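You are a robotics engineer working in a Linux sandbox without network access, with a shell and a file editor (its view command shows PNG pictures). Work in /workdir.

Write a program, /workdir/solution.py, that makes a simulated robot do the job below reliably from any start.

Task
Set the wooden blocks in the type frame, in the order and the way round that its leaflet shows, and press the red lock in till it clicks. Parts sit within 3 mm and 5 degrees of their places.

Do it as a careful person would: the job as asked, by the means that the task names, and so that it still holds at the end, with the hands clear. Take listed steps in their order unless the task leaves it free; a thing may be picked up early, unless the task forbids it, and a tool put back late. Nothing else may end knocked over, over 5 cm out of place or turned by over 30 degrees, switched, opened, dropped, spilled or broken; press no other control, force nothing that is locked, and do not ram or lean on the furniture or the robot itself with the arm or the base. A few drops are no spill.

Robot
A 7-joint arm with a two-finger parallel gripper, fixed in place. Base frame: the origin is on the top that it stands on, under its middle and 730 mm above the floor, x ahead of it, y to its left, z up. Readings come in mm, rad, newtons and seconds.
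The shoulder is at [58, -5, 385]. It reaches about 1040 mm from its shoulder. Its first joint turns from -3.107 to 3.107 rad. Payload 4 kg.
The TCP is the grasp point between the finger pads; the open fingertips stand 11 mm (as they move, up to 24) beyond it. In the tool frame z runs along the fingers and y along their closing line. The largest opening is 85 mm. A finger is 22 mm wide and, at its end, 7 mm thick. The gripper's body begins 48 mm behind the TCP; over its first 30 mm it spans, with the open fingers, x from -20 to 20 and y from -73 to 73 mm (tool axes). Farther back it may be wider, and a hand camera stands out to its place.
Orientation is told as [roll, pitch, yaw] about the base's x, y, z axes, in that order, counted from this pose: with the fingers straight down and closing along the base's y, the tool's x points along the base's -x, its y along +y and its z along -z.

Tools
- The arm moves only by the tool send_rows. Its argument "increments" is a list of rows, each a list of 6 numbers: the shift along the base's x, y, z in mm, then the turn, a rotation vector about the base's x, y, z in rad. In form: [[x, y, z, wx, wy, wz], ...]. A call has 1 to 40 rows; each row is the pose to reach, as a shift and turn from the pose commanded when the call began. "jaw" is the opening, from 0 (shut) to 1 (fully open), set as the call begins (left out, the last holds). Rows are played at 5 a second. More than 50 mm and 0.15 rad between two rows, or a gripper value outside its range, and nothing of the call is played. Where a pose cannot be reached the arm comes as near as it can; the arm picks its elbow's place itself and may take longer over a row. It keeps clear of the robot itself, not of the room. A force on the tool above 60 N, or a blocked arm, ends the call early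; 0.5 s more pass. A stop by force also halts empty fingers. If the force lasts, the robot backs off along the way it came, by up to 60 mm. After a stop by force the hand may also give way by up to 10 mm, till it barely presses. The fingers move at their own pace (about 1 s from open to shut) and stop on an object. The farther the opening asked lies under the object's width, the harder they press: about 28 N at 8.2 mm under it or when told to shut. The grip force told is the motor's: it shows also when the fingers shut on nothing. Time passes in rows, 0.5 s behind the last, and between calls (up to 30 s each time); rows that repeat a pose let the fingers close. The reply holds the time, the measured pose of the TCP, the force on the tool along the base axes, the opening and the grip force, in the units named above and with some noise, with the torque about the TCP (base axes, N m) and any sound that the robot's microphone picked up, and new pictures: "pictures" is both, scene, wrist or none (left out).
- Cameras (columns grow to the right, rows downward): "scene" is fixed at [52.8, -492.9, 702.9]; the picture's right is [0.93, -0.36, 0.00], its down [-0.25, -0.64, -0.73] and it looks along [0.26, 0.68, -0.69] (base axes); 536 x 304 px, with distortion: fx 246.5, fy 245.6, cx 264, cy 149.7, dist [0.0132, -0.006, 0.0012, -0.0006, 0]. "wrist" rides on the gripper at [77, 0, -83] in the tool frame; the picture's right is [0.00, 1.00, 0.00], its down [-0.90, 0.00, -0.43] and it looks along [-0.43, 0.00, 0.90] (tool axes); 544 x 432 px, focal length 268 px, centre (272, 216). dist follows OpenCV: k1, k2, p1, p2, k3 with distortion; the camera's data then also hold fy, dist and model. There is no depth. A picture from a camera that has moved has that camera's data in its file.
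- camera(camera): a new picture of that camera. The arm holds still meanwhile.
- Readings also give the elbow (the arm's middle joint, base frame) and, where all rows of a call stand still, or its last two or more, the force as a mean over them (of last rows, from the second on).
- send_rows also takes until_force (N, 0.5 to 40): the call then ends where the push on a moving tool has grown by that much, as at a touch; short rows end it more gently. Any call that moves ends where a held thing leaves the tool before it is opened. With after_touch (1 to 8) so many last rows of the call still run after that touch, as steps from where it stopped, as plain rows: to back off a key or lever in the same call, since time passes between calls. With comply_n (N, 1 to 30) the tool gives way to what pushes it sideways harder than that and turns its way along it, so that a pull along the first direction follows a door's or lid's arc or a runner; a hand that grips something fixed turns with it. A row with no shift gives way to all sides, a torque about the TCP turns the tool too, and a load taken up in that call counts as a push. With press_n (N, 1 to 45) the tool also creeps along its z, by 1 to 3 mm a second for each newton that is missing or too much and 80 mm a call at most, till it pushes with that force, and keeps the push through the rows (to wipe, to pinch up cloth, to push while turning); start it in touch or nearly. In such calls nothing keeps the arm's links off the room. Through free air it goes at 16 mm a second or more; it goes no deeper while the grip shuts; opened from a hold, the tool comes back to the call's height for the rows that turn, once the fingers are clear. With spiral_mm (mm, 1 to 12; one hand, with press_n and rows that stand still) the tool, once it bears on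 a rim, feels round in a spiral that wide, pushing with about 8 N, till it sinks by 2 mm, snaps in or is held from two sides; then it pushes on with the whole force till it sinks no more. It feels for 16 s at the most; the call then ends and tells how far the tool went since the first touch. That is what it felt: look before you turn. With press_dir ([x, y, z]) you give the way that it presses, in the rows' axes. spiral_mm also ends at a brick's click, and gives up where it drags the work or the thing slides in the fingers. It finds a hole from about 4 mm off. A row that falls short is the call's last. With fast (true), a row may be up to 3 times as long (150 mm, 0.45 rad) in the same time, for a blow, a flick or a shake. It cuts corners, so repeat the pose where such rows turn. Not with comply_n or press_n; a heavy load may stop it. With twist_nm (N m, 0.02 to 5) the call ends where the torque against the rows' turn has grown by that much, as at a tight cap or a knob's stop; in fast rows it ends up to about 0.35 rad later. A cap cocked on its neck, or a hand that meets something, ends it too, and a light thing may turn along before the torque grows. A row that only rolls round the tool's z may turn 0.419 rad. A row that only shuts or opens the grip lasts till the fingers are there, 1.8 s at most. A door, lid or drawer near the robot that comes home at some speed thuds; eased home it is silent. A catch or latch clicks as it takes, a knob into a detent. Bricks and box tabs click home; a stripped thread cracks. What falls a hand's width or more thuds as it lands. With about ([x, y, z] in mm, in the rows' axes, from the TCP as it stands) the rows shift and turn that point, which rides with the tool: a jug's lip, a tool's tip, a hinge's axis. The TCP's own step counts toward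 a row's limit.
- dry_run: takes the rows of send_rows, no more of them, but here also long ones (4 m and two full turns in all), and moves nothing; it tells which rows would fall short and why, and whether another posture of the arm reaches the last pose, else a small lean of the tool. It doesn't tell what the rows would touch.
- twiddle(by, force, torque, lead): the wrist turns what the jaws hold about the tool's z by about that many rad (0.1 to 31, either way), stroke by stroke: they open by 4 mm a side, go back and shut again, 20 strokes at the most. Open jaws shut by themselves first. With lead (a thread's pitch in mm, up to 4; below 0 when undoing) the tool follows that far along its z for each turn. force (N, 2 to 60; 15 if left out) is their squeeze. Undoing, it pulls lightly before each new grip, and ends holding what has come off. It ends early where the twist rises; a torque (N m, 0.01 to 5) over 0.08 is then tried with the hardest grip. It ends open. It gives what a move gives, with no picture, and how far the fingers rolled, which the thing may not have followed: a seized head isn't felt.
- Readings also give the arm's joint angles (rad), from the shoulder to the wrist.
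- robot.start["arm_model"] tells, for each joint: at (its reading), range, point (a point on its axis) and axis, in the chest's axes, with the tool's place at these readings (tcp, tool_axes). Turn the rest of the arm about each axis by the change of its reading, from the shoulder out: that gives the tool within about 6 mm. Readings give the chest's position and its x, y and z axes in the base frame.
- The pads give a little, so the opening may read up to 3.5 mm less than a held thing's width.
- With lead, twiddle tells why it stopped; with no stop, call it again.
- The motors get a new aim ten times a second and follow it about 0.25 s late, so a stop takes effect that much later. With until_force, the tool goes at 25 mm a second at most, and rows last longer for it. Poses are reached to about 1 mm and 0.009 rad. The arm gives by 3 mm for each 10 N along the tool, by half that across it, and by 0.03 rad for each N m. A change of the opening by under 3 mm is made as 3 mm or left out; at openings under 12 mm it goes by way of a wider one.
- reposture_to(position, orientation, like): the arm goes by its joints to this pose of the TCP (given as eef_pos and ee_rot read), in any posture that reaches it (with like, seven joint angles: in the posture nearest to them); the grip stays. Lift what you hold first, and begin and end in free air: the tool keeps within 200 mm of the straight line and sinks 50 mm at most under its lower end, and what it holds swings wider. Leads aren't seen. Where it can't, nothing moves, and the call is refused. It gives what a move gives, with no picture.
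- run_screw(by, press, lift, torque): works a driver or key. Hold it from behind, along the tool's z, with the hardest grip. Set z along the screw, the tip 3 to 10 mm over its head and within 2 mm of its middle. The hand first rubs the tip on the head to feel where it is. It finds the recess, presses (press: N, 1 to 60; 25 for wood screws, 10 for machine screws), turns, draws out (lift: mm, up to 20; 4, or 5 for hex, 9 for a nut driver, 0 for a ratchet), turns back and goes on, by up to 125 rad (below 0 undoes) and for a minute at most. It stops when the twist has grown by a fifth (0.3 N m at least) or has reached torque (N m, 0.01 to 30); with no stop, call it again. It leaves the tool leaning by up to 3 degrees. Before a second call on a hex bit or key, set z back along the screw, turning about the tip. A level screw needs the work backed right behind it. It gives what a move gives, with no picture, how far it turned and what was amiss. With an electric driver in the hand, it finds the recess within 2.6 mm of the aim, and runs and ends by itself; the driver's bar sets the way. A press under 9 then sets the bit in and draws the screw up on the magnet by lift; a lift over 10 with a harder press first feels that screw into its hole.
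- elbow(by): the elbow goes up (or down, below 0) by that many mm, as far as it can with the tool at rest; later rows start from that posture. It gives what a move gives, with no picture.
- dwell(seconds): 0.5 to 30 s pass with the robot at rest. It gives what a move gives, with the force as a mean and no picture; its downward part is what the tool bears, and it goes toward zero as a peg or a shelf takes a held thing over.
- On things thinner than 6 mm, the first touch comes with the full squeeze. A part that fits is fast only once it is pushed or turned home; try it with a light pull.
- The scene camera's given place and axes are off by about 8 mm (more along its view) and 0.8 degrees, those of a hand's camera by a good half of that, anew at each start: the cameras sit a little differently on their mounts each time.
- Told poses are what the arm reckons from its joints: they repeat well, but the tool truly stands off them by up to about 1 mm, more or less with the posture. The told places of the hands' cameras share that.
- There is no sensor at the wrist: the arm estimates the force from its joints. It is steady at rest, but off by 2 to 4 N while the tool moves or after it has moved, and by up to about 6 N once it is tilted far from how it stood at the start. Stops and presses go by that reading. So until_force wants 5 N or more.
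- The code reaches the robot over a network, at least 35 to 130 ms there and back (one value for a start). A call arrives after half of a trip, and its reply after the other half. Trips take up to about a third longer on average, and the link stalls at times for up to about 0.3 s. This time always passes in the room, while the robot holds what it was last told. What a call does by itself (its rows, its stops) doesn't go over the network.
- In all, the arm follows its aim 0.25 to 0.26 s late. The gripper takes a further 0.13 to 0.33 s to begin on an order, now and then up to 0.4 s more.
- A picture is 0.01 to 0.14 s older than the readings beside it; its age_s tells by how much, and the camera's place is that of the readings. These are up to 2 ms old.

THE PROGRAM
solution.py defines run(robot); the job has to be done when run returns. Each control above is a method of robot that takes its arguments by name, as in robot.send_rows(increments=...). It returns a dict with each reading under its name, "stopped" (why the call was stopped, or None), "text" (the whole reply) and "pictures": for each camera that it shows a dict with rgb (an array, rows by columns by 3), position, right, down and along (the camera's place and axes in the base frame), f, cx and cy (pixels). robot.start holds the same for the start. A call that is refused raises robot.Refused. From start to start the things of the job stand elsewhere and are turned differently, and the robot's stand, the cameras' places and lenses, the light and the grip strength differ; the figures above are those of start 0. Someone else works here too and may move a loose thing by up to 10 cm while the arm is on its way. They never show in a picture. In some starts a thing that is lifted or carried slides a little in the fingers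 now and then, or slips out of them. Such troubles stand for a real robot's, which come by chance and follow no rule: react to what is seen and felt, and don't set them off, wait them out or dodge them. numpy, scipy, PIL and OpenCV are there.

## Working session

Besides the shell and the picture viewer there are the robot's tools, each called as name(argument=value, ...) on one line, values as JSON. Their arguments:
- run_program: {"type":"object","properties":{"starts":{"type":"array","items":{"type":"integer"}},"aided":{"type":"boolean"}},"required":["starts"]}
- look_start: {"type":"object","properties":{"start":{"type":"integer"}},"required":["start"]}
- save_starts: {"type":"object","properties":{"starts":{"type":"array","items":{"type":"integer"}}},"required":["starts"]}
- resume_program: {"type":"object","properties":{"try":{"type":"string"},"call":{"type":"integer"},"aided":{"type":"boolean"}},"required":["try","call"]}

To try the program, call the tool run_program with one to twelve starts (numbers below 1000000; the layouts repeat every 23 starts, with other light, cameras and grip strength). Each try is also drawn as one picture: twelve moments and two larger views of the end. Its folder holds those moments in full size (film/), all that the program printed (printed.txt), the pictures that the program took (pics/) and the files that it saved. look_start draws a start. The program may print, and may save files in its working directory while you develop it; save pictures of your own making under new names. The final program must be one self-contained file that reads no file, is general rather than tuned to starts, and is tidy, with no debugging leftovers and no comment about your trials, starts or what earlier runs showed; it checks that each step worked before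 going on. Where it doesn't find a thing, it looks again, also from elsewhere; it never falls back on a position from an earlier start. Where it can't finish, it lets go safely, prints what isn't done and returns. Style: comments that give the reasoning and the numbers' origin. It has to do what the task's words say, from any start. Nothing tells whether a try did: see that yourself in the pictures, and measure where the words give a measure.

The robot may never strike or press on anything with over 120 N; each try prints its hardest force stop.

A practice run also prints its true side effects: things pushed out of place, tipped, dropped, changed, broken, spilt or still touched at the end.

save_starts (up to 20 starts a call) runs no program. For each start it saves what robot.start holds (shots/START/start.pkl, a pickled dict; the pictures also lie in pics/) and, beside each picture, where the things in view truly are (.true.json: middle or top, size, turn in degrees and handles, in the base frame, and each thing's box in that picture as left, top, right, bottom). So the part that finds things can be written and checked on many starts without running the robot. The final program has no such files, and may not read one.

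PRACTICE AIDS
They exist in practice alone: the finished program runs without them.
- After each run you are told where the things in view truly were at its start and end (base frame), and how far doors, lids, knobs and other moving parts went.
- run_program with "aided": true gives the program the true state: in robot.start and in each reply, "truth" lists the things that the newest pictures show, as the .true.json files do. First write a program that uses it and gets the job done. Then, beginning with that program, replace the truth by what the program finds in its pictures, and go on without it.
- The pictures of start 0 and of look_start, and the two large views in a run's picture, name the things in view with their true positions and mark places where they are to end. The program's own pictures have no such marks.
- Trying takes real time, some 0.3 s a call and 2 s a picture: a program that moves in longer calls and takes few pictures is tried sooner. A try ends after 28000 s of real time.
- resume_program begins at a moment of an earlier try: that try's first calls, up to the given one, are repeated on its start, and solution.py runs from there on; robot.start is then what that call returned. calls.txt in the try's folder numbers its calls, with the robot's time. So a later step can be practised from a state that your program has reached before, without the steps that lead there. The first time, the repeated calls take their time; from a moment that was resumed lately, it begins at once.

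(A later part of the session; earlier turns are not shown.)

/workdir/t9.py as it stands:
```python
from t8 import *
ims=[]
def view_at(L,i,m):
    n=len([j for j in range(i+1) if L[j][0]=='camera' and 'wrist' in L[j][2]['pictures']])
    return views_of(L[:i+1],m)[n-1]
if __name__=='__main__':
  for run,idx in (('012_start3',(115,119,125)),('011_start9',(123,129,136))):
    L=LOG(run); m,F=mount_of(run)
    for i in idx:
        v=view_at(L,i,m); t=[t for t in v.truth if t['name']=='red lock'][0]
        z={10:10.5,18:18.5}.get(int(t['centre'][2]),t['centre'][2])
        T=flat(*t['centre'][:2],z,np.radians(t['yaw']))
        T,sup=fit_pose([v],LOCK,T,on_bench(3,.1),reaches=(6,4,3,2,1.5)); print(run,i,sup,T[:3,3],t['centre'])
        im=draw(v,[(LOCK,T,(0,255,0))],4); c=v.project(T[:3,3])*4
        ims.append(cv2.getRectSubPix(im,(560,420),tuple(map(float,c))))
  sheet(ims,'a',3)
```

```bash
cd /workdir && cat src/f_job.py
```

```text
# ---------------------------------------------------------------- looking

HIGH, LOW = 290.0, 170.0        # heights to look from; at the first the fingers clear the leaflet
# The stretch of bench on which the parts can lie, in the frame's axes.
CELLS = np.array([(x, y, BODY) for x in range(-380, 381, 40) for y in range(-220, 261, 40)], float)


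class Stuck(Exception):
    """The job can't go on."""


class Scout:
    """Takes the hand camera about and keeps the room's record of where things are."""

    def __init__(self, robot, arm, room):
        self.robot, self.arm, self.room, self.parts = robot, arm, room, room.parts
        self.first_view, self.first_tool = arm.view(robot.start), arm.tool

    def look(self):
        view = self.arm.look()
        view.screens = self.room.screens
        return view

    def look_at(self, frame, points, weights, rolls, heights, across=(-200, -100, 0, 100, 200)):
        """Take a picture from where the most of these points show, near ones counting most."""
        arm, rated = self.arm, []
        sight = copy.copy(self.first_view)
        sight.screens = self.room.screens
        for x, y, z, roll in itertools.product(range(-320, 321, 80), across, heights, rolls):
            tool = arm.from_polar([*arm.polar(frame @ pose((x, y, z)))[:3], roll, 0, 0])
            if arm.reaches(tool) and self.room.clearance(tool, hand_points(85)) > 15:
                sight.pose = tool @ inverse(self.first_tool) @ self.first_view.pose
                # A point counts in full up to 1.3 times the camera's height away.
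                near = 1.3 * sight.eye[2] / np.linalg.norm(points - sight.eye, axis=1)
                worth = weights * np.minimum(1, near ** 3) * sight.shows(points)
                rated.append((worth.sum() / np.sqrt(z), tool))
        for _, tool in sorted(rated, key=lambda r: -r[0]):
            if self.room.go(tool, 85):
                return self.look()
        raise Stuck("there is no free place to look from")

    def survey(self):
        """Find the frame, the leaflet and the parts, and calibrate the camera on them."""
        arm = self.arm
        pictures = [View(self.robot.start["pictures"]["scene"]), self.first_view]
        start = arm.here()
        # Out to where the arm is clear of its mast at the looking height.
        arm.follow(arm.sweep([start, np.r_[start[0], max(start[1], 470), HIGH, start[3:]]], 30))
        for _ in range(3):
            guess = max(map(spot_frame, pictures), key=lambda s: s[0])[1]
            # The guess may be half a turn out, so both sides count alike.
            cells, views = apply(guess, CELLS - 20 * Y), []
            weights = np.exp(-np.sum(((CELLS - 20 * Y) / (400, 220, np.inf)) ** 2, axis=1))
            for roll in np.copysign(1, arm.here()[3]) * np.array([1.7, 0, -1.7]):
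                views.append(self.look_at(guess, cells, weights, [roll], [HIGH], range(-100, 101, 50)))
                weights[views[-1].shows(cells)] *= 0.6
            if self.take_stock(views, guess):
                break
            pictures = views + [View(self.robot.camera(camera="scene")["pictures"]["scene"])]
        else:
            raise Stuck("the type frame was not found")
        # Two nearer views from opposite sides pin down the camera's height and the frame.
        frame = self.room.frame
        points = np.array([apply(frame, (x, 0, RIM)) for x in (-150, -75, 0, 75, 150)]
                          + [T[:3, 3] for T in self.parts.values()])
        weights = np.r_[np.full(5, 3.0), np.ones(len(self.parts))]
        for roll in np.copysign(1, arm.here()[3]) * np.array([1.7, -1.7]):
            views.append(self.look_at(frame, points, weights, [roll], [LOW]))
        self.fit_all(views, frame, (2, 1.5, 1.5))

    def take_stock(self, views, guess):
        """Make out the bench in the first views.  False if the frame isn't where it was guessed."""
        def plausible(point):
            return np.all(np.abs(apply(inverse(guess), point)[:2]) < (385, 280))

        parts = seek(views, PARTS, {}, plausible)
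        # Till the camera is calibrated the views disagree by some 15 mm, so each is matched
        # alone.  The blocks serve for that, as their edges are far stronger than the frame's.
        alone = {}
        for view, (part, T) in itertools.product(views, parts.items()):
            match = rematch(view, part, T, 16, {})
            if match and match[0] > MATCHED:
                alone[view, part] = fit_pose([view], part, match[1], (3, 3, 3, 0.01, 0.01, 0.1),
                                             reaches=(2, 2))[0]
        if len(alone) < 6:
            return False
        self.arm.mount, parts, _ = calibrate(views, parts, self.arm.mount, (2, 2), alone)
        frame, support = fit_pose(views, FrameShape, snap(views, FrameShape, guess, 30, 30),
                                  on_bench(3, 0.02), reaches=(2, 1.5))
        right, left = (brass_at(views, apply(frame, (x, 0, PIN_TOP - 2))) for x in (PIN_X, -PIN_X))
        note('stock', len(parts), len(alone), support, right, left)
        if support < 0.6 or abs(right - left) < 0.15:
            return False
        frame = frame @ pose(turn=np.pi * (left > right) * Z)
        self.room.furnish(frame, find_leaflet(views, frame))
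        # What was taken for a part may have been one of the leaflet's drawings.
        for view in views:
            view.screens = self.room.screens
        for part, T in parts.items():
            scores = [m[0] for m in (rematch(v, part, T, 4, parts) for v in views) if m]
            if scores and np.mean(scores) > MATCHED:
                self.parts[part] = T
        self.parts.update(seek(views, self.missing(), self.parts, self.plausible))
        self.fit_all(views, frame, (2, 1.5))
        return True

    def fit_all(self, views, frame, reaches):
        self.arm.mount, poses, support = calibrate(views, {**self.parts, FrameShape: frame},
                                                   self.arm.mount, reaches)
        self.room.furnish(poses.pop(FrameShape), self.room.leaflet)
        self.parts.update(poses)
        note('fit_all', support, self.arm.mount[:3, 3], turn_of(self.arm.mount) * 1e3, self.room.frame[:2, 3], np.degrees(yaw_of(self.room.frame)), [p.name for p in self.missing()])

    def plausible(self, point):
        """Whether a point lies on this job's stretch of the bench, short of the things beside it."""
        x, y, _ = apply(inverse(self.room.frame), point)
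        return -250 < y < 330 and abs(x) < (395 if abs(y) < 140 else 460)

    def missing(self):
        return [part for part in PARTS if part not in self.parts]

    def blockers(self, part):
        """What may hide a part's edges: the frame's rim and the other parts."""
        return FrameShape.boxes(self.room.frame)[:4] + [
            p.box(T) for p, T in self.parts.items() if p is not part]

    def fit(self, view, part, T):
        """A part's pose by its edges, and the share of them that fit.

        One picture tells height poorly, so a part that seems to lie flat is taken to lie flat.
        """
        if levelled(part, T) is None:
            T, support = fit_pose([view], part, T, (3, 3, 1, 0.03, 0.03, 0.1), self.blockers(part))
        if levelled(part, T) is not None:
            T, support = fit_pose([view], part, levelled(part, T), on_bench(3, 0.1), self.blockers(part))
        note('fit', part.name, '%.2f' % support, T[:3, 3], np.degrees(yaw_of(T)), np.degrees(tilt_of(T)), apply(inverse(self.room.frame @ slot(part)), T[:3, 3]) if self.room.at_slot(part, T) else '')
        return T, support

    def update(self, view):
        """Bring the record up to date with a picture taken with the hand empty."""
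        room = self.room
        for part, T in list(self.parts.items()):
            if np.linalg.norm(T[:3, 3] - view.eye) > 300 or not in_sight(view, part, T, self.parts):
                continue
            # In the row a part has no silhouette of its own, and its edges alone vouch for it.
            score, T = (1, T) if room.in_row(part) else rematch(view, part, T, 8, self.parts)
            T, support = self.fit(view, part, T)
            if support < 0.55 or score < MATCHED and support < 0.8:
                note('   FORGET', part.name, score, support)
                del self.parts[part]
            else:
                room.enter(part, T)
        for part, T in seek([view], self.missing(), self.parts, self.plausible).items():
            T, support = self.fit(view, part, T)
            if support > 0.75:
                note('   FOUND', part.name)
                room.enter(part, T)
        for part in self.missing():
            place = room.frame @ slot(part)
            if in_sight(view, part, place, self.parts) and view.share(
                    apply(place, (0, 22, BODY / 2)), part.colour) > 0.5:
                T, support = self.fit(view, part, place)
                if support > 0.75:
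                    note('   FOUND in row', part.name)
                    room.enter(part, T)

    def recognise(self, view, part):
        """Make sure from near which part lies upright where this one is believed, and which way round."""
        T = self.parts.pop(part)
        rated = [(rematch(view, p, T @ pose(turn=k * np.pi * Z), 8, self.parts), p) for p in PARTS
                 for k in range(2 - p.either_way) if not self.room.in_row(p)]
        rated = sorted((r for r in rated if r[0] and r[0][0] > MATCHED), key=lambda r: -r[0][0])
        note('recognise', [(p.name, round(m[0], 2)) for m, p in rated[:3]])
        if rated and (rated[0][1] is not part or gap(rated[0][0][1], T)[1] > 1):
            (_, T), part = rated[0]
            note('   MISTAKEN', part.name)
            T = self.fit(view, part, T)[0]
        self.parts[part] = T

    def examine(self, point):
        """Look from three sides at a patch that no known part explains: one may have fallen there."""
        around = point + CUBE * (35, 35, 10)
        views = [self.look_at(self.room.frame, around, 1, [roll], [LOW], range(-240, 241, 60))
                 for roll in np.copysign(1, self.arm.here()[3]) * np.array([2.0, 0, -2.0])]
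        for view in views:
            self.update(view)
        views = [view for view in views if view.shows(around).mean() > 0.6]
        if len(views) > 1 and self.missing():
            (merit, T), part = max(((seek_fallen(views, p, point, self.parts, self.blockers(p)), p)
                                    for p in self.missing()), key=lambda r: r[0][0])
            note('EXAMINE', point, len(views), part.name, merit, T[:3, 3], T[2, :3], part.lowest(T))
            if merit > 0.35:
                self.room.enter(part, T if levelled(part, T) is None else levelled(part, T))

    def search(self, part, near):
        """Look over the bench, first round a point, till the part is found or one that may cover it."""
        room, examined = self.room, []
        cells = apply(room.frame, CELLS)
        weights = 1 + 20 * np.exp(-(np.linalg.norm(cells - near, axis=1) / 130) ** 2)
        weights *= np.min([thing.distance(cells) for thing in room.fixed], axis=0) > 0
        for _ in range(8):
            view = self.look_at(room.frame, cells, weights, (-2, -1, 0, 1, 2), (LOW, HIGH))
            self.update(view)
            strays = [b[0] for b in blobs(view, without(view, self.parts)) if self.plausible(b[0])]
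            for point in sorted(strays, key=lambda p: np.linalg.norm(p - near)):
                if part not in self.parts and sum(np.linalg.norm(point - p) < 30 for p in examined) < 2:
                    examined.append(point)
                    self.examine(point)
            if part in self.parts or room.in_the_way(part):
                return
            weights[view.shows(cells)] *= 0.05
        raise Stuck(f"the {part.name} was not found")


# ---------------------------------------------------------------- the job

class Job:
    def __init__(self, robot):
        self.arm = Arm(robot)
        self.room = Room(self.arm)
        self.scout = Scout(robot, self.arm, self.room)
        self.parts = self.room.parts
        self.last_seen = {}                     # where to begin a search for each part
        self.held = None                        # the grip, while a part is in the hand
        self.locked = False

    def holding(self):
        """Whether the part is still in the fingers; if it isn't, note where it was lost."""
        # The pads give up to 3.5 mm; on nothing the fingers shut by the full 10 asked.
        if self.held and not -5 < self.arm.opening - self.held.span < 2:
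            note('LOST', self.held.part.name)
            self.last_seen[self.held.part] = (self.arm.tool @ self.held.G)[:3, 3] * (1, 1, 0)
            self.let_go(8)
        return self.held is not None

    def let_go(self, spare):
        """Open the fingers and lift them off."""
        arm, grip = self.arm, self.held
        self.held = None
        arm.grip(grip.span + spare)
        arm.straight(raised(arm.aim, grip.part, grip.G))

    def take(self, grip):
        """Pick a part up.  False if it wasn't where it was believed to be, or didn't come."""
        arm, room, part = self.arm, self.room, grip.part
        believed = self.parts[part]
        note('TAKE', part.name, 'axis', grip.axis, 'cost %.1f' % grip.cost, grip.opening, grip.G[:3, 3])
        if not room.go(raised(believed @ inverse(grip.G), part, grip.G), grip.opening):
            return False
        view = self.scout.look()
        self.scout.update(view)
        if part in self.parts and tilt_of(self.parts[part]) < 0.01 and not room.on_frame(part):
            self.scout.recognise(view, part)
        if part not in self.parts or np.any(np.greater(gap(self.parts[part], believed), (6, 0.1))):
            return False
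        tool = self.parts[part] @ inverse(grip.G)
        if room.lane(tool, grip, grip.opening) < 0.5:
            return False
        top = raised(tool, part, grip.G)
        arm.straight(blend(top, tool, 0.4))
        if not arm.feel(tool, 3, 8):
            arm.straight(top)
            return False
        self.held = grip
        arm.grip(grip.span - 10)
        # The fingers have centred the part between them.
        grip.G = shifted(grip.G, (apply(inverse(arm.tool), self.parts.pop(part)[:3, 3])
                                  - grip.G[:3, 3]) * (1, 0, 1))
        if self.holding():
            arm.straight(raised(arm.aim, part, grip.G), step=12)
        return self.holding()

    def carry(self, place):
        """Bring the held part over a pose.  False if it is lost or the way is barred."""
        grip = self.held
        poses = self.room.route(raised(place @ inverse(grip.G), grip.part, grip.G), grip.load())
        arrived = poses is not None and self.arm.follow(poses)
        return self.holding() and arrived

    def check_grip(self, view):
        """Measure how the held part sits in the fingers.  False if the picture doesn't tell.

        One picture tells height and pitch to a millimetre and two degrees only, less well than
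        the bench did at the pick.  So they are changed only if the edges then fit clearly better.
        """
        grip, tool = self.held, self.arm.tool
        best = (tool @ grip.G, -1)
        for slides, spread in (([0], (2, 2, 0.05, 1e-3, 1e-3, 1e-3)),
                               (range(0, 19, 3), (2, 2, 2, 1e-3, 1e-3, 1e-3)),
                               (range(0, 19, 3), (4, 4, 3, 0.2, 0.2, 0.03))):
            if best[1] < 0.7:
                fits = [fit_pose([view], grip.part, shifted(tool @ grip.G, -s * Z), spread) for s in slides]
                best = max(best, *fits, key=lambda f: f[1] + 0.15 * (f is best))
        note('in hand %.2f' % best[1], (best[0] - tool @ grip.G)[:3, 3], turn_of(best[0] @ inverse(tool @ grip.G)) * 1e3)
        if best[1] > 0.55:
            grip.G = inverse(tool) @ best[0]
        return best[1] > 0.55

    def set_down(self):
        """Leave the held part on the bench, where it is better to take."""
        arm, grip = self.arm, self.held
        place = self.room.way_down(grip, arm.tool @ grip.G)
        if place is None:
            raise Stuck(f"there is no place to set the {grip.part.name} down")
        note('SET DOWN', grip.part.name, place[:3, 3], place[2, :3])
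        if self.carry(place):
            self.check_grip(self.scout.look())
            arm.feel(shifted(place @ inverse(grip.G), -3 * Z), 2.5, 6)
            if self.holding():
                self.parts[grip.part] = place
                self.let_go(14)

    def set_in(self, place):
        """Lower the held part into the channel and slide it to its place, if it will go."""
        arm, room, grip = self.arm, self.room, self.held
        part, turn = grip.part, inverse(room.frame @ slot(grip.part)) @ place
        if not self.carry(room.frame @ pose(ENTRY * X) @ slot(part) @ turn):
            return
        view = self.scout.look()
        if not self.check_grip(view) or room.way_in(grip) is None:
            return
        # The frame is fitted in the same picture as the part, so the errors of arm and camera cancel.
        blockers = [p.box(T) for p, T in self.parts.items()] + [part.box(arm.tool @ grip.G)]
        frame, support = fit_pose([view], FrameShape, room.frame, (0.3, 1, 0.01, 1e-4, 1e-4, 0.005),
                                  blockers, (3, 2, 1.5), room.frame)
        note('frame %.2f' % support, (inverse(room.frame) @ frame)[:3, 3], turn_of(inverse(room.frame) @ frame) * 1e3)
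        frame = frame if support > 0.5 else room.frame

        def at(along, across, up):
            """The tool pose that holds the part so far from its slot."""
            return frame @ pose((along, across, up)) @ slot(part) @ turn @ inverse(grip.G)

        def where():
            return apply(inverse(frame @ slot(part)), (arm.tool @ grip.G)[:3, 3])

        # Whatever stops the part lower than this lies under the rim, so it has entered.
        entered = RIM - FLOOR - 2.5
        above = (PIN_TOP if part is LOCK else RIM) - FLOOR + 3
        arm.feel(at(ENTRY, 0, above), 4, 8)
        if part is LOCK and self.holding() and where()[2] < above + 1.5:
            # The lock nudges the row out of its way, and then seeks the pin with its hole.
            arm.feel(at(0, 0, above), 1.5, 8)
            arm.feel(at(0, 0, 0), 1.5, 6)
            note('down', where())
            if self.holding() and where()[2] > entered:
                arm.spiral(3, 9)
                note('spiral', where(), arm.reply['text'][:300])
        elif part is not LOCK:
            # The channel is 1 mm wider than the blocks, so steps of 0.7 can't miss it.
            for across in (0, 0.7, -0.7, 1.4, -1.4):
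                if self.holding() and entered < where()[2] < above + 1.5:
                    arm.follow([at(ENTRY, across, above)])
                    arm.feel(at(ENTRY, across, -2), 1.5, 6)
                    note('down', across, where())
            if self.holding() and where()[2] < entered:
                arm.feel(at(0, where()[1], where()[2] + 0.7), 1.5, 8)
                note('slid', where())
        if self.holding() and where()[2] < entered:
            self.parts[part] = room.frame @ slot(part)
            self.let_go(8)
            if part is LOCK:
                self.press_lock()
            self.scout.update(self.scout.look())
        elif self.holding():
            arm.straight(raised(arm.aim, part, grip.G), step=12)

    def press_lock(self):
        """Press the lock home with the shut fingertips."""
        arm = self.arm
        arm.grip(0)
        tips = apply(arm.aim, [(x, 0, tip_reach(0)) for x in np.linspace(-FINGER, FINGER, 9)])
        tip = tips[tips[:, 2] < tips[:, 2].min() + 1].mean(axis=0)
        # 1.5 mm toward the frame's end, so that the fingers can't bear on the last block.
        home = shifted(arm.aim, apply(self.room.frame @ slot(LOCK), (1.5, 0, BODY / 2)) - tip)
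        # It clicks at about 17 N, under which the arm gives by 5 mm.
        for force in (30, 40):
            arm.straight(shifted(home, 12 * Z), step=12)
            arm.feel(shifted(home, -14 * Z), 1, force)
            note('pressed', arm.tool[2, 3] - home[2, 3], arm.reply.get('heard'))
            self.locked = "snap" in arm.reply["text"] or arm.tool[2, 3] < home[2, 3] + 0.8
            if self.locked:
                break
        arm.straight(shifted(home, 30 * Z), step=12)
        arm.grip(LENGTH + 14)

    def advance(self, due):
        """Do the next thing that brings the part that is due nearer to its place."""
        room = self.room
        part = room.in_the_way(due) or due
        if part not in self.parts:
            return self.scout.search(part, self.last_seen.get(part, room.frame[:3, 3]))
        grip = room.plan(part, part is due)
        # A part that is hemmed in is freed by moving a neighbour.
        for other in room.neighbours(part):
            grip = grip or room.plan(other, False)
        if grip is None:
            raise Stuck(f"the fingers can't get at the {part.name}")
        if not self.take(grip):
            return
        for _ in range(2):
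            place = room.way_in(grip) if self.held and grip.part is due else None
            if place is not None:
                self.set_in(place)
        for _ in range(3):
            if self.holding():
                self.set_down()
        if self.holding():
            raise Stuck(f"there is no free way for the {grip.part.name}")

    def work(self):
        self.scout.survey()
        for _ in range(50):
            self.last_seen.update({part: T[:3, 3] for part, T in self.parts.items()})
            due = next((p for p in BLOCKS if not self.room.in_row(p)), LOCK)
            self.advance(due)
            if self.locked:
                return
        raise Stuck("too many attempts failed")

    def withdraw(self):
        """Set down what is still held, by feel, and lift the hand clear."""
        arm = self.arm
        if self.holding():
            arm.feel(shifted(arm.aim, -(self.held.part.lowest(arm.aim @ self.held.G) + 3) * Z), 2.5, 6)
            self.let_go(8)
        if arm.aim[2, 3] < 100:
            self.room.go(shifted(arm.aim, 50 * Z), 85)


def run(robot):
    job = Job(robot)
    try:
        job.work()
    except (Stuck, robot.Refused) as why:
        loose = [part.name for part in BLOCKS if not job.room.in_row(part)]
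        print(f"Not done: {why}.  The lock is not pressed in; blocks not set: {', '.join(loose) or 'none'}.")
    job.withdraw()
```

```bash
cd /workdir && cat src/b_vision.py src/c_parts.py
```

```text
# ---------------------------------------------------------------- pictures

def sample(image, uv, how=cv2.INTER_LINEAR, outside=0):
    """The image at pixel positions given as an array (rows, columns, 2)."""
    return cv2.remap(image, uv.astype(np.float32), None, how, borderValue=outside)


def fill(image, polygons, value):
    cv2.fillPoly(image, [np.round(p * 16).astype(np.int32) for p in polygons], value, shift=4)


def hull(uv):
    return cv2.convexHull(uv.astype(np.float32))[:, 0]


def colour_classes(rgb):
    """Sort pixels into neutral, wood and ruddy by their ratios of red to green and to blue."""
    log = np.log(cv2.GaussianBlur(rgb, (0, 0), 0.6) + 12)
    rb, rg = log[..., 0] - log[..., 2], log[..., 0] - log[..., 1]
    # The bench is grey, so the pale pixels tell this camera's colour cast.
    pale = (np.abs(rb) < 0.35) & (np.abs(rg) < 0.2) & (log[..., 1] >= np.median(log[..., 1]))
    if pale.any():
        rb, rg = rb - np.median(rb[pale]), rg - np.median(rg[pale])
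    # Log ratios (rb, rg) are about: wood (0.75, 0.22), pink (0.5, 1.0), red (1.2, 1.1).
    # The limits lie near half way from grey, where a blurred edge has its middle.
    classes = np.full(rb.shape, NEUTRAL, np.uint8)
    classes[rb > 0.33] = WOOD
    classes[(rg > 0.25) & (rg > 0.2 + 0.4 * rb)] = RUDDY
    return classes


class View:
    """A picture and where it was taken from."""

    def __init__(self, picture, mount=np.eye(4), tool=None, opening=None):
        axes = np.array([picture[k] for k in ("right", "down", "along")], float).T
        self.told = pose(picture["position"], Rotation.from_matrix(axes).as_rotvec())
        self.pose = self.told @ mount
        self.focal = np.array([picture["f"], picture.get("fy", picture["f"])])
        self.centre = np.array([picture["cx"], picture["cy"]]) - 0.5    # to pixel middles
        self.k1 = picture["dist"][0] if "dist" in picture else 0.0      # the other terms are tiny
        self.rgb = np.asarray(picture["rgb"], np.float32)
        self.grey = np.log(self.rgb.mean(axis=2) + 12)
        self.open = np.zeros(self.grey.shape, np.uint8)                 # 1 where the room shows
        self.open[3:-3, 3:-3] = 1
        if tool is not None:
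            for piece in finger_pieces(opening):
                fill(self.open, [hull(self.project(apply(tool, piece)))], 0)
            self.open = cv2.erode(self.open, np.ones((5, 5), np.uint8))
        self.screens = []                                               # boxes that block the sight
        self.classes = np.where(self.open, colour_classes(self.rgb), UNKNOWN).astype(np.uint8)

    @property
    def eye(self):
        return self.pose[:3, 3]

    def project(self, points, camera=None):
        """Pixels of points; those behind the camera fall far outside the picture."""
        camera = self.pose if camera is None else camera
        p = (points - camera[:3, 3]) @ camera[:3, :3]
        xy = p[..., :2] / np.maximum(p[..., 2:], np.abs(p[..., :2]).max(-1, keepdims=True) / 4 + 1e-9)
        if self.k1:
            xy = xy * (1 + self.k1 * np.sum(xy ** 2, axis=-1, keepdims=True))
        return xy * self.focal + self.centre

    def on_level(self, uv, z):
        """Where a pixel's ray meets the level z (hand camera, which has no distortion)."""
        ray = self.pose[:3, :3] @ np.append((uv - self.centre) / self.focal, 1)
        return self.eye + ray * (z - self.eye[2]) / min(ray[2], -1e-3)

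    def shows(self, points, blockers=()):
        seen = sample(self.open, self.project(points)[None], cv2.INTER_NEAREST)[0] > 0
        for box in (*self.screens, *blockers):
            seen &= ~box.hides(self.eye, points)
        return seen

    def share(self, point, colour):
        """How much of a level 4 mm patch round a point has this colour."""
        patch = point + np.array([(x, y, 0) for x in (-2, 0, 2) for y in (-2, 0, 2)])
        return np.mean(sample(self.classes, self.project(patch)[None], cv2.INTER_NEAREST) == colour)

    def from_above(self, T, xs, ys):
        """Log brightness and visibility on a grid in the plane z = 0 of a pose."""
        grid = np.stack(np.broadcast_arrays(xs[None, :], ys[:, None], 0.0), axis=-1)
        uv = self.project(apply(T, grid))
        return sample(self.grey, uv), sample(self.open, uv, cv2.INTER_NEAREST)


# ---------------------------------------------------------------- fitting a shape to its edges

def find_edges(view, shape, T, reach, blockers=()):
    """Seek a shape's edges within reach pixels of where the pose T puts them.

    Gives the points found (in the shape's axes), their pixels, the edges' normals in the
    picture, and how many points should have been visible.
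    """
    points, ways, brighter = shape.edges(apply(inverse(T), view.eye))
    world = apply(T, points)
    seen = view.shows(world, blockers)
    if not seen.any():
        return np.zeros((0, 3)), np.zeros((0, 2)), np.zeros((0, 2)), 0
    points = points[seen]
    uv = view.project(world[seen])
    way = unit(view.project(apply(T, points + ways[seen])) - uv)
    normal = way[:, ::-1] * (-1, 1)
    steps = np.arange(-reach - 1, reach + 1.01, 0.5)
    line = uv[:, None] + steps[None, :, None] * normal[:, None]
    profile = sum(sample(view.rgb, line + side * way[:, None], cv2.INTER_CUBIC)
                  for side in (-1.2, 0, 1.2)) / 3
    slope = profile[:, 2:] - profile[:, :-2]
    toward = view.project(apply(T, points + brighter[seen])) - uv
    signed = slope.sum(axis=2) * np.sign(np.sum(toward * normal, axis=1))[:, None] / np.sqrt(3)
    slope = np.where(brighter[seen].any(axis=1)[:, None], signed, np.linalg.norm(slope, axis=2))
    before, here, after, steps = slope[:, :-2], slope[:, 1:-1], slope[:, 2:], steps[2:-2]
    # Peaks of 6 grey levels a pixel stand out from the grain; of those, near ones are preferred.
    merit = np.where((here >= before) & (here >= after) & (here > 6),
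                     here * np.exp(-(steps / reach) ** 2), 0)
    at = np.arange(len(uv)), merit.argmax(axis=1)
    offset = steps[at[1]] + 0.25 * (before[at] - after[at]) / np.minimum(
        before[at] - 2 * here[at] + after[at], -1e-6)
    found = merit[at] > 0
    return points[found], (uv + offset[:, None] * normal)[found], normal[found], len(uv)


def solve(misfit, x, spread, scale):
    """One robust Gauss-Newton round for the pixel misfits; x is expected within +-spread of 0."""
    r = misfit(x)
    J = np.array([(misfit(x + 1e-5 * e) - r) / 1e-5 for e in np.eye(len(x))]).T
    prior, step = np.diag(1 / np.square(spread)), np.zeros(len(x))
    weight = np.ones(len(r))
    for _ in range(8):
        step = -np.linalg.solve(J.T @ (J * weight[:, None]) + prior, J.T @ (weight * r) + prior @ x)
        weight = 1 / (1 + ((r + J @ step) / scale) ** 2)
    return x + step, r + J @ step


def fit_pose(views, shape, T, spread, blockers=(), reaches=(4, 3, 2, 1.5), axes=np.eye(4)):
    """Fit a pose to edges.  spread: how far it may shift along and turn about those axes.

    Gives the pose and the share of the visible edge points that lie within a pixel of it.
    """
    def moved(x):
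        return shifted(turned(T, axes[:3, :3] @ x[3:]), axes[:3, :3] @ x[:3])

    def misfit(x):
        return np.concatenate([np.sum((v.project(apply(moved(x), p)) - uv) * n, axis=1)
                               for v, (p, uv, n, _) in zip(views, found)])

    x = np.zeros(6)
    for reach in reaches:
        found = [find_edges(v, shape, moved(x), reach, blockers) for v in views]
        if sum(len(f[0]) for f in found) < 15:
            return T, 0.0
        x, rest = solve(misfit, x, spread, reach / 4)
    return moved(x), np.sum(np.abs(rest) < 1) / sum(f[3] for f in found)


def on_bench(shift, turn):
    """The spread of a thing that lies level at a known height."""
    return np.array([shift, shift, 0.01, 1e-4, 1e-4, turn])


# ---------------------------------------------------------------- finding the frame

def spot_frame(view):
    """The likeliest place of the frame in one picture, and a score up to 1.

    Seen from above, the rim is a closed dark line with brighter ground on both sides.
    """
    pitch = 2.5
    axis = np.arange(-800, 801, pitch)
    grey, visible = view.from_above(pose((0, 0, RIM)), axis, axis)
    grey = np.where(visible, cv2.GaussianBlur(grey, (0, 0), 0.7), np.nan).astype(np.float32)
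    # The frame has to lie where the arm can work in it.
    radius = np.hypot(axis[None, :], axis[:, None])
    long, short = (int(round((i + o) / 2 / pitch)) for i, o in zip(INNER, OUTER))
    middle = (len(axis) - 1) / 2
    best = (-1.0, None)
    for degrees in np.arange(0, 180, 2.5):
        spin = cv2.getRotationMatrix2D((middle, middle), degrees, 1)
        image = cv2.warpAffine(grey, spin, grey.shape, borderValue=np.nan)
        sides = []
        for across, apart, size in ((0, short, (2 * long, 1)), (1, long, (1, 2 * short))):
            flank = np.minimum(np.roll(image, 6, across), np.roll(image, -6, across))
            # Capped, so that a long faint line counts for more than a short black one.
            line = cv2.blur(np.nan_to_num(np.clip((flank - image) / 0.2, -1, 1)), size)
            sides.append([np.roll(line, s * apart, across) for s in (-1, 1)])
        score = 0.7 * np.minimum(*sides[0]) + 0.15 * (sides[1][0] + sides[1][1])
        score[(radius < 200) | (radius > 650)] = -1
        row, column = np.unravel_index(score.argmax(), score.shape)
        if score[row, column] > best[0]:
            T = pose(turn=np.radians(degrees) * Z) @ pose((axis[column], axis[row], 0))
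            best = (score[row, column], T)
    return best


def snap(views, shape, T, along, across):
    """Slide a shape over calibrated views, by up to so many mm, to where its edges agree best."""
    for dx, dy, step, turn in ((along, across, 2.0, 0.015), (3, 3, 1.0, 0.004)):
        shifts = np.array([(x, y, 0) for x in np.arange(-dx, dx + 0.1, step)
                           for y in np.arange(-dy, dy + 0.1, step)])
        yaws = turn * np.arange(-4, 5)
        score = np.zeros((len(yaws), len(shifts)))
        for view in views:
            points, _, brighter = shape.edges(apply(inverse(T), view.eye))
            seen = view.shows(apply(T, points))
            if not seen.any():
                continue
            points, brighter = points[seen], brighter[seen]
            up = unit(view.project(apply(T, points + brighter)) - view.project(apply(T, points)))
            grey = cv2.GaussianBlur(view.grey, (0, 0), 0.8)
            for row, yaw in zip(score, yaws):
                uv = view.project(apply(T, apply(pose(turn=yaw * Z), points) + shifts[:, None]))
                row += np.clip(sample(grey, uv + up) - sample(grey, uv - up), -0.2, 0.2).sum(1)
        i, j = np.unravel_index(score.argmax(), score.shape)
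        T = T @ pose(shifts[j], yaws[i] * Z)
    return T


def calibrate(views, things, mount, reaches, guesses=None):
    """Fit the camera's true seat on the hand, and the poses of things on the bench, to the views.

    guesses[view, thing] is where that view alone puts the thing; if given, only those count.
    Gives the correction to the told camera pose, the poses, and the share of edges that fit.
    """
    x = np.r_[mount[:3, 3], turn_of(mount), np.zeros(3 * len(things))]
    # The seat is told to be off by about 5 mm and 0.5 degrees.
    spread = np.array([5, 5, 5, 0.01, 0.01, 0.01] + [20, 20, 0.2] * len(things))

    def unpack(x):
        return pose(x[:3], x[3:6]), {thing: T @ flat(dx, dy, 0, yaw) for (thing, T), (dx, dy, yaw)
                                     in zip(things.items(), x[6:].reshape(-1, 3))}

    def misfit(x):
        mount, poses = unpack(x)
        return np.concatenate([np.sum((v.project(apply(poses[thing], p), v.told @ mount) - uv) * n, 1)
                               for (v, thing), (p, uv, n, _) in found.items()])

    for reach in reaches:
        near = guesses or {(v, thing): T for v in views for thing, T in unpack(x)[1].items()}
        found = {key: find_edges(*key, T, reach) for key, T in near.items()}
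        x, rest = solve(misfit, x, spread, reach / 4)
        if not guesses:
            for view in views:
                view.pose = view.told @ unpack(x)[0]
    for view in views:
        view.pose = view.told @ unpack(x)[0]
    return *unpack(x), np.sum(np.abs(rest) < 1) / max(1, sum(f[3] for f in found.values()))


def brass_at(views, point):
    """How yellow a point is, as the mean over the views that show it."""
    return np.mean([v.share(point, WOOD) for v in views if v.shows(point + 2 * CUBE).all()] or [0])


def find_leaflet(views, frame):
    """The middle of the leaflet's foot (x along it, y toward the wall).

    It is a straight step from the grey bench up to white paper, 420 long, behind the frame.
    """
    pitch = 2.0
    xs, ys = np.arange(-500, 501, pitch), np.arange(44, 341, pitch)
    best = (-np.inf, None)
    for yaw in np.radians(np.arange(-24, 25, 1.5)):
        T = frame @ pose(turn=yaw * Z)
        total, count = 0, 0
        for view in views:
            grey, visible = view.from_above(T, xs, ys)
            seen = visible[4:] & visible[:-4]
            total = total + np.clip((grey[4:] - grey[:-4]) / 0.25, -1, 1) * seen
            count = count + seen
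        score = cv2.blur((total / np.maximum(count, 1)).astype(np.float32), (int(420 / pitch), 1),
                         borderType=cv2.BORDER_CONSTANT)
        row, column = np.unravel_index(score.argmax(), score.shape)
        if score[row, column] > best[0]:
            best = (score[row, column], T @ pose((xs[column], ys[row + 2], 0)))
    return snap(views, Leaflet, best[1], 50, 4)


# ---------------------------------------------------------------- finding the parts

def correlate(window, template):
    return cv2.matchTemplate(window, template, cv2.TM_CCORR)


class Patch:
    """A square of a view round a point, against which likenesses of parts are slid.

    The camera smears colour but keeps brightness sharp.  So colour tells a part's
    silhouette, and green, in which black and pink ink are both dark, tells its glyph.
    """

    PITCH = 1.25    # mm to a patch pixel: a letter's 7.5 mm stroke is six pixels wide
    BORDER = 3      # pixels of bare ground expected round a part

    def __init__(self, view, classes, point, radius):
        self.view = view
        depth = max(40.0, (point - view.eye) @ view.pose[:3, 2])
        self.zoom = depth / view.focal[0] / self.PITCH
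        n = int(radius / self.PITCH)
        self.corner = view.project(point) - n / self.zoom
        grid = np.dstack(np.meshgrid(np.arange(2 * n), np.arange(2 * n))) / self.zoom + self.corner
        self.classes = sample(self.split(classes), grid)
        self.seen = self.classes.sum(axis=2)
        self.green = sample(view.rgb[..., 1], grid) / 255

    @staticmethod
    def split(classes):
        return np.eye(4, 3, dtype=np.float32)[classes]

    def match(self, part, T, slide):
        """Slide the part's likeness by up to that many mm; gives the best score (to 1) and pose."""
        def pixels(points):
            return (self.view.project(points) - self.corner) * self.zoom

        corners = apply(T, part.corners)
        outline = hull(pixels(corners))
        low = np.floor(outline.min(axis=0)).astype(int) - self.BORDER
        size = np.ceil(outline.max(axis=0)).astype(int) + self.BORDER + 1 - low
        n = int(slide / self.PITCH)
        first, last = np.maximum(low - n, 0), np.clip(low + size + n, 0, len(self.seen))
        if np.any(last - first < size):
            return 0.0, T
        window = np.s_[first[1]:last[1], first[0]:last[0]]
        seen, green = self.seen[window], self.green[window]
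        drawn = np.full(size[::-1], UNKNOWN, np.uint8)
        cv2.polylines(drawn, [np.round((outline - low) * 16).astype(np.int32)], True, NEUTRAL,
                      2 * self.BORDER - 1, shift=4)
        fill(drawn, [outline - low], part.colour)
        glyph = 1.0
        if part.glyph and unit(apply(inverse(T), self.view.eye) - BODY / 2 * Z)[2] > 0.2:
            face, ink = np.zeros((2, *drawn.shape), np.uint8)
            fill(face, [hull(pixels(corners[1::2])) - low], 1)
            face = cv2.erode(face, np.ones((2, 2), np.uint8), anchor=(1, 1))
            for height in (0, RELIEF):
                fill(ink, [pixels(apply(T, g + height * Z)) - low for g in part.glyph], 1)
            drawn[ink > 0] = part.ink
            glyph = self.ink_contrast(seen, green, np.float32(face), np.float32(ink & face))
        expected = np.float32(drawn != UNKNOWN)
        # A part may be hidden by a third at no loss.
        silhouette = (correlate(self.classes[window], self.split(drawn))
                      / np.maximum(correlate(seen, expected), 0.67 * expected.sum()))
        score = silhouette * (0.4 + 0.6 * glyph)
        row, column = np.unravel_index(score.argmax(), score.shape)
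        by = (first + (column, row) - low) / self.zoom
        middle = self.view.on_level(self.view.project(T[:3, 3]) + by, T[2, 3])
        return float(score[row, column]), shifted(T, middle - T[:3, 3])

    @staticmethod
    def ink_contrast(seen, green, face, ink):
        """The correlation of ink with darkness over the visible pixels of the face."""
        n = correlate(seen, face) + 1
        inked, mean = correlate(seen, ink) / n, correlate(seen * green, face) / n
        variance = np.maximum(correlate(seen * green ** 2, face) / n - mean ** 2, 1e-4)
        return (inked * mean - correlate(seen * green, ink) / n) / np.sqrt(
            variance * np.maximum(inked * (1 - inked), 0.1))


def climb(match, part, T, slide, axes=(Z,)):
    """Improve a match by turning the part about these axes, in steps of 0.1 and then 0.04 rad."""
    best = match(part, T, slide)
    for step in (0.1, 0.04):
        for _ in range(10):
            start = best
            for sign, axis in itertools.product((1, -1), axes):
                tried = match(part, turned(best[1], sign * step * axis), 4)
                if tried[0] > best[0] + 0.001:
                    best = tried
            if best is start:
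                break
    return best


def without(view, known):
    """The view's classes, with the parts at these poses blanked out."""
    classes = view.classes.copy()
    for part, T in known.items():
        fill(classes, [hull(view.project(apply(T, CUBE * (part.half + (0.7, 0.7, 1.5)))))], UNKNOWN)
    return classes


def blobs(view, classes):
    """Coloured patches of a part's size or a few parts', as (middle, radius, ruddy share)."""
    coloured = ((classes == WOOD) | (classes == RUDDY)).astype(np.uint8)
    joined = cv2.morphologyEx(coloured, cv2.MORPH_CLOSE, np.ones((5, 5), np.uint8))
    count, labels = cv2.connectedComponents(cv2.morphologyEx(joined, cv2.MORPH_OPEN, np.ones((3, 3))))
    for label in range(1, count):
        rows, columns = np.nonzero(labels == label)
        if len(rows) < 40:
            continue
        outline = np.array([view.on_level(uv, BODY / 2) for uv in hull(np.c_[columns, rows])])
        middle = (outline.min(axis=0) + outline.max(axis=0)) / 2
        radius = np.linalg.norm(outline - middle, axis=1).max()
        # The smallest face, the end of the I, has 400 square mm.
        if (cv2.contourArea(np.float32(outline[:, :2])) > 380 and radius < 110
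                and view.shows(outline).any()):
            yield middle, radius, np.mean(classes[rows, columns] == RUDDY)


def could_be(part, ruddy):
    """Whether a blob with this share of pink or red can hold the part."""
    if part is LOCK:
        return ruddy > 0.25
    return ruddy < 0.8 and (part.ink != RUDDY or ruddy > 0.02)


UPRIGHT = np.eye(4)
ON_EDGE = [pose(turn=sign * np.pi / 2 * axis) for axis in (Y, X) for sign in (1, -1)]
FACE_DOWN = pose(turn=np.pi * X)
MATCHED = 0.6       # right matches score 0.7 to 0.9; another letter of like width scores below them
ANYHOW = (5, 5, 5, 0.2, 0.2, 0.2)       # the spread of a part that may lie raised and tilted


def resting(part, xy, yaw, way=UPRIGHT):
    """The pose of a part that lies on the bench, turned over by way."""
    return flat(*xy, -part.lowest(way), yaw) @ way


def levelled(part, T):
    """The pose flat on the bench or the channel's floor that T is close to, else None."""
    axis = np.abs(T[2, :3]).argmax()
    lean = np.cross(T[:3, axis] * np.sign(T[2, axis]), Z)
    level = turned(T, unit(lean) * np.arcsin(np.linalg.norm(lean)))
    drop = min(part.lowest(level), part.lowest(level) - FLOOR, key=abs)
    return shifted(level, -drop * Z) if np.linalg.norm(lean) < 0.07 and drop < 2.5 else None


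def sightings(view, parts, known, plausible):
    """Every good match of these parts, upright, to the view's blobs, as (score, pose, part)."""
    classes, found = without(view, known), []
    for middle, radius, ruddy in blobs(view, classes):
        if not plausible(middle):
            continue
        patch = Patch(view, classes, middle, radius + 55)
        for part in (p for p in parts if could_be(p, ruddy)):
            tried = [patch.match(part, resting(part, middle[:2], yaw), max(10, radius - 20))
                     for yaw in np.arange(0, np.pi * (2 - part.either_way), np.pi / 10)]
            for score, T in sorted(tried, key=lambda t: -t[0])[:2]:
                if score > MATCHED - 0.1:
                    found.append((*climb(patch.match, part, T, 8), part))
    return found


def in_sight(view, part, T, known):
    """Whether most of a part's upper side shows in the view."""
    corners = apply(T, part.corners)
    top = corners[np.argsort(corners[:, 2])[4:]]
    points = np.vstack([k * top + (1 - k) * top.mean(axis=0) for k in (0.2, 0.5, 0.7, 0.9)])
    others = [p.box(U) for p, U in known.items() if p is not part]
    return view.shows(points + RELIEF * Z, others).mean() > 0.75


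def rematch(view, part, T, slide, known):
    """Score and pose of a part near where it is believed to be; None if the view doesn't show it."""
    if not in_sight(view, part, T, known):
        return None
    classes = without(view, {p: U for p, U in known.items() if p is not part})
    return climb(Patch(view, classes, T[:3, 3], slide + 55).match, part, T, slide)


def seek(views, parts, known, plausible):
    """Poses of those of the parts that the views show upright on the bench."""
    found = [s for view in views if parts for s in sightings(view, parts, known, plausible)]
    rated = []
    for _, T, part in sorted(found, key=lambda s: -s[0]):
        if not any(p is part and gap(T, U)[0] < 20 and gap(T, U)[1] < 0.3 for _, U, p in rated):
            scores = [m[0] for m in (rematch(v, part, T, 16, known) for v in views) if m]
            # The added middling score makes a match count for more the more views bear it out.
            rated.append((np.mean(scores + [MATCHED]), T, part))
    poses = {}
    for score, T, part in sorted(rated, key=lambda s: -s[0]):
        if score > MATCHED + 0.01 and part not in poses and all(
                gap(T, U)[0] > 18 for U in poses.values()):
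            poses[part] = T
    return poses


def seek_fallen(views, part, point, known, blockers):
    """The merit and pose of a part that lies anyhow near a point, in views from several sides."""
    patches = [Patch(view, without(view, known), point, 100) for view in views]

    def match(part, T, slide):
        """Match in each view, and put the part where the lines of sight meet."""
        scores, A, b = [], 1e-3 * np.eye(3), np.zeros(3)
        for patch in patches:
            score, U = patch.match(part, T, slide)
            sight = unit(U[:3, 3] - patch.view.eye)
            across = score * (np.eye(3) - np.outer(sight, sight))
            scores, A, b = scores + [score], A + across, b + across @ (U[:3, 3] - T[:3, 3])
        return np.mean(scores), shifted(T, np.linalg.solve(A, b))

    rated = []
    for way in (UPRIGHT, *ON_EDGE, FACE_DOWN):
        tried = [match(part, resting(part, point[:2], yaw, way), 35)
                 for yaw in np.arange(0, np.pi * (2 - part.either_way), np.pi / 10)]
        for _, T in sorted(tried, key=lambda t: -t[0])[:3]:
            T, support = fit_pose(views, part, climb(match, part, T, 10, (Z, X, Y))[1], ANYHOW, blockers)
            rated.append((support * match(part, T, 2)[0], T))
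    return max(rated, key=lambda r: r[0])
```

```bash
cd /workdir && ls runs | tail -20 && cat rep.py | head -60 && tail -15 runs/014_start26/notes.txt | cut -c1-220 && cat runs/014_start26/printed.txt | tail -30 | cut -c1-300; cat t10.py t11.py
```

```text
012_start0
012_start1
012_start10
012_start3
012_start5
012_start7
013_start0
013_start1
013_start10
013_start11
013_start2
013_start3
013_start4
013_start6
013_start8
014_start26
014_start28
014_start32
014_start34
015_start28
from dv import *
import re
def report(run,first=0,last=9999,verbose=False):
    L=LOG(run); cur=0; tr={}; prev=None; seen=0; stops=0
    for line in open(f'runs/{run}/notes.txt'):
        line=line.rstrip(); m=re.match(r'\s+#(\d+)',line)
        if m:
            cur=int(m.group(1))
            for t in L[cur][2].get('truth') or []: tr[NAMES.get(t['name'],t['name'])]=t
            if not(first<=cur<=last): continue
            if verbose: print(line[:150])
            elif ('stopped' in line and 'changed by as much' not in line and 'left the tool' not in line) or 'out of reach' in line:
                stops+=1
                if stops<4: print(line[:190])
            continue
        if not(first<=cur<=last): continue
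        if not verbose and re.match(r'(fit |frame|slid|recognise|stock|fit_all|down 0 \[ *[\d.]+ +-?[\d.]+ +-?[01]\.|in hand (0\.[789]|1)\S* \[ *\S+ +\S+ +-?0\.)',line): continue
        w=[x for x in re.split(r'\s+',line) if x in BY]
        ex=''
        if w and re.search('EXAMINE|FOUND|FORGET|TAKE|fit ',line) and w[0] in tr:
            t=tr[w[0]]; ex=' <true %s y%.0f t%.0f>'%(np.array(t['centre']).astype(int),t['yaw'],t.get('tilt',0))
        if line.startswith('TAKE'): line=' '.join(line.split()[:6])
        s=re.sub(r'\s+',' ',line)[:140]+ex
        if s==prev: seen+=1; continue
        if seen: print('   (x%d)'%seen); seen=0
        prev=s; print(cur,s)
    if seen: print('   (x%d)'%seen)
if __name__=='__main__':
    a=sys.argv[1:]
    if len(a)>1 and a[1].isdigit(): report(a[0],int(a[1]),int(a[2]),len(a)>3)
    else:
        for r in a: print('==',r); report(r)
fit T 0.97 [425.46 316.43  18.5 ] -179.96 0.0 [ 0.66 -0.09 -0.  ]
TAKE N axis 1 cost 0.3 64 [ 0.    0.   22.37]
   #109 t=214 18 {'jaw': 0.75} [181.7, 452.8, 74.8] F [-0.5, 0.6, -1.2] w 64.0 
   #110 camera
fit N 0.92 [182.87 451.88  10.5 ] 132.24 0.0 
recognise [('N', 0.87)]
   #111 t=215 1  [183.2, 452.4, 58.1] F [1.2, -0.8, -2.2] w 64.0 
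   #112 t=218 9 {'until_force': 8} [182.2, 451.8, 32.6] F [1.2, -0.6, 0.2] w 64.0 
   #113 t=219 1 {'jaw': 0.47} [182.4, 451.8, 33.0] F [1.4, -0.7, 0.8] w 50.0 
   #114 t=221 4  [183.5, 452.2, 75.5] F [-1.0, -0.5, -1.8] w 50.0 
   #115 t=223 16  [320.2, 377.3, 75.3] F [-1.2, 0.0, 0.6] w 40.0 ['stopped in row 12: the held thing left the tool; the commanded pose is now the measured one']
LOST N
   #116 t=225 1 {'jaw': 0.68} [320.4, 377.4, 75.5] F [-0.4, -1.3, -0.1] w 58.1 
   #117 t=226 1  [320.5, 377.5, 96.2] F [1.9, -0.5, -2.8] w 58.1 
   #118 t=226 2 {'jaw': 1.0} [320.5, 376.9, 146.1] F [-0.3, -0.4, -1.9] w 84.7 
Not done: row 1 steps farther than a row can; nothing moved.  The lock is not pressed in; blocks not set: N, I, R, P, leaf.
from t9 import *
def joints(run,a,b):
    L=LOG(run); arm=Arm(FakeRobot(L[0][2]))
    for i in range(a,min(b,len(L))):
        n,k,r=L[i]
        if n!='camera':
            arm.read(r); print(i,len(k.get('increments',[])),arm.polar(arm.tool),'J',np.array(r['joint angles']),'E',np.array(r['elbow']).astype(int),[l[:170] for l in r['text'].split('\n') if 'reach' in l])
if __name__=='__main__':
  joints('014_start32',52,62); print(); joints('014_start28',117,130); print(); joints('014_start26',114,120)
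from t10 import *
L=LOG('014_start28'); M=L[0][2]['arm_model']; arm=Arm(FakeRobot(L[0][2]))
def fk(q):
    T=np.eye(4)
    for a,p,ax,x in zip(M['at'],M['point'],M['axis'],q):
        T=T@pose(p)@pose(turn=np.array(ax)*(x-a))@pose(-np.array(p))
    E=pose(M['tcp']); E[:3,:3]=np.array(M['tool_axes']).T
    return shifted(T@E,L[0][2]['chest position'])
def canon(T):
    way=T[:3,3]-arm.hand*T[:3,2]-arm.shoulder; d=np.linalg.norm(way)
    bend=np.arccos((d*d-arm.upper**2-arm.fore**2)/(2*arm.upper*arm.fore))
    sag=np.arctan2(arm.upper*np.sin(bend),arm.fore+arm.upper*np.cos(bend))
    lean=np.arccos(way[2]/d)-(bend-sag); p=arm.polar(T)
    return np.array([p[0],lean,0,bend,0,np.pi-lean-bend,p[3]])
if __name__=='__main__':
  for run,ii in (('014_start28',(96,109,111,117,122,124,126,128)),('014_start32',(59,61))):
    LL=LOG(run)
    for i in ii:
        q=np.array(LL[i][2]['joint angles']); T=fk(q); c=canon(T)
        P=np.array([fk(q+(c-q)*s)[:3,3]-T[:3,3] for s in np.linspace(0,1,21)])
        print(i,q,c,'swing %.0f'%np.linalg.norm(P,axis=1).max(),'z %.0f %.0f'%(P[:,2].min(),P[:,2].max()),'end',P[-1])
```

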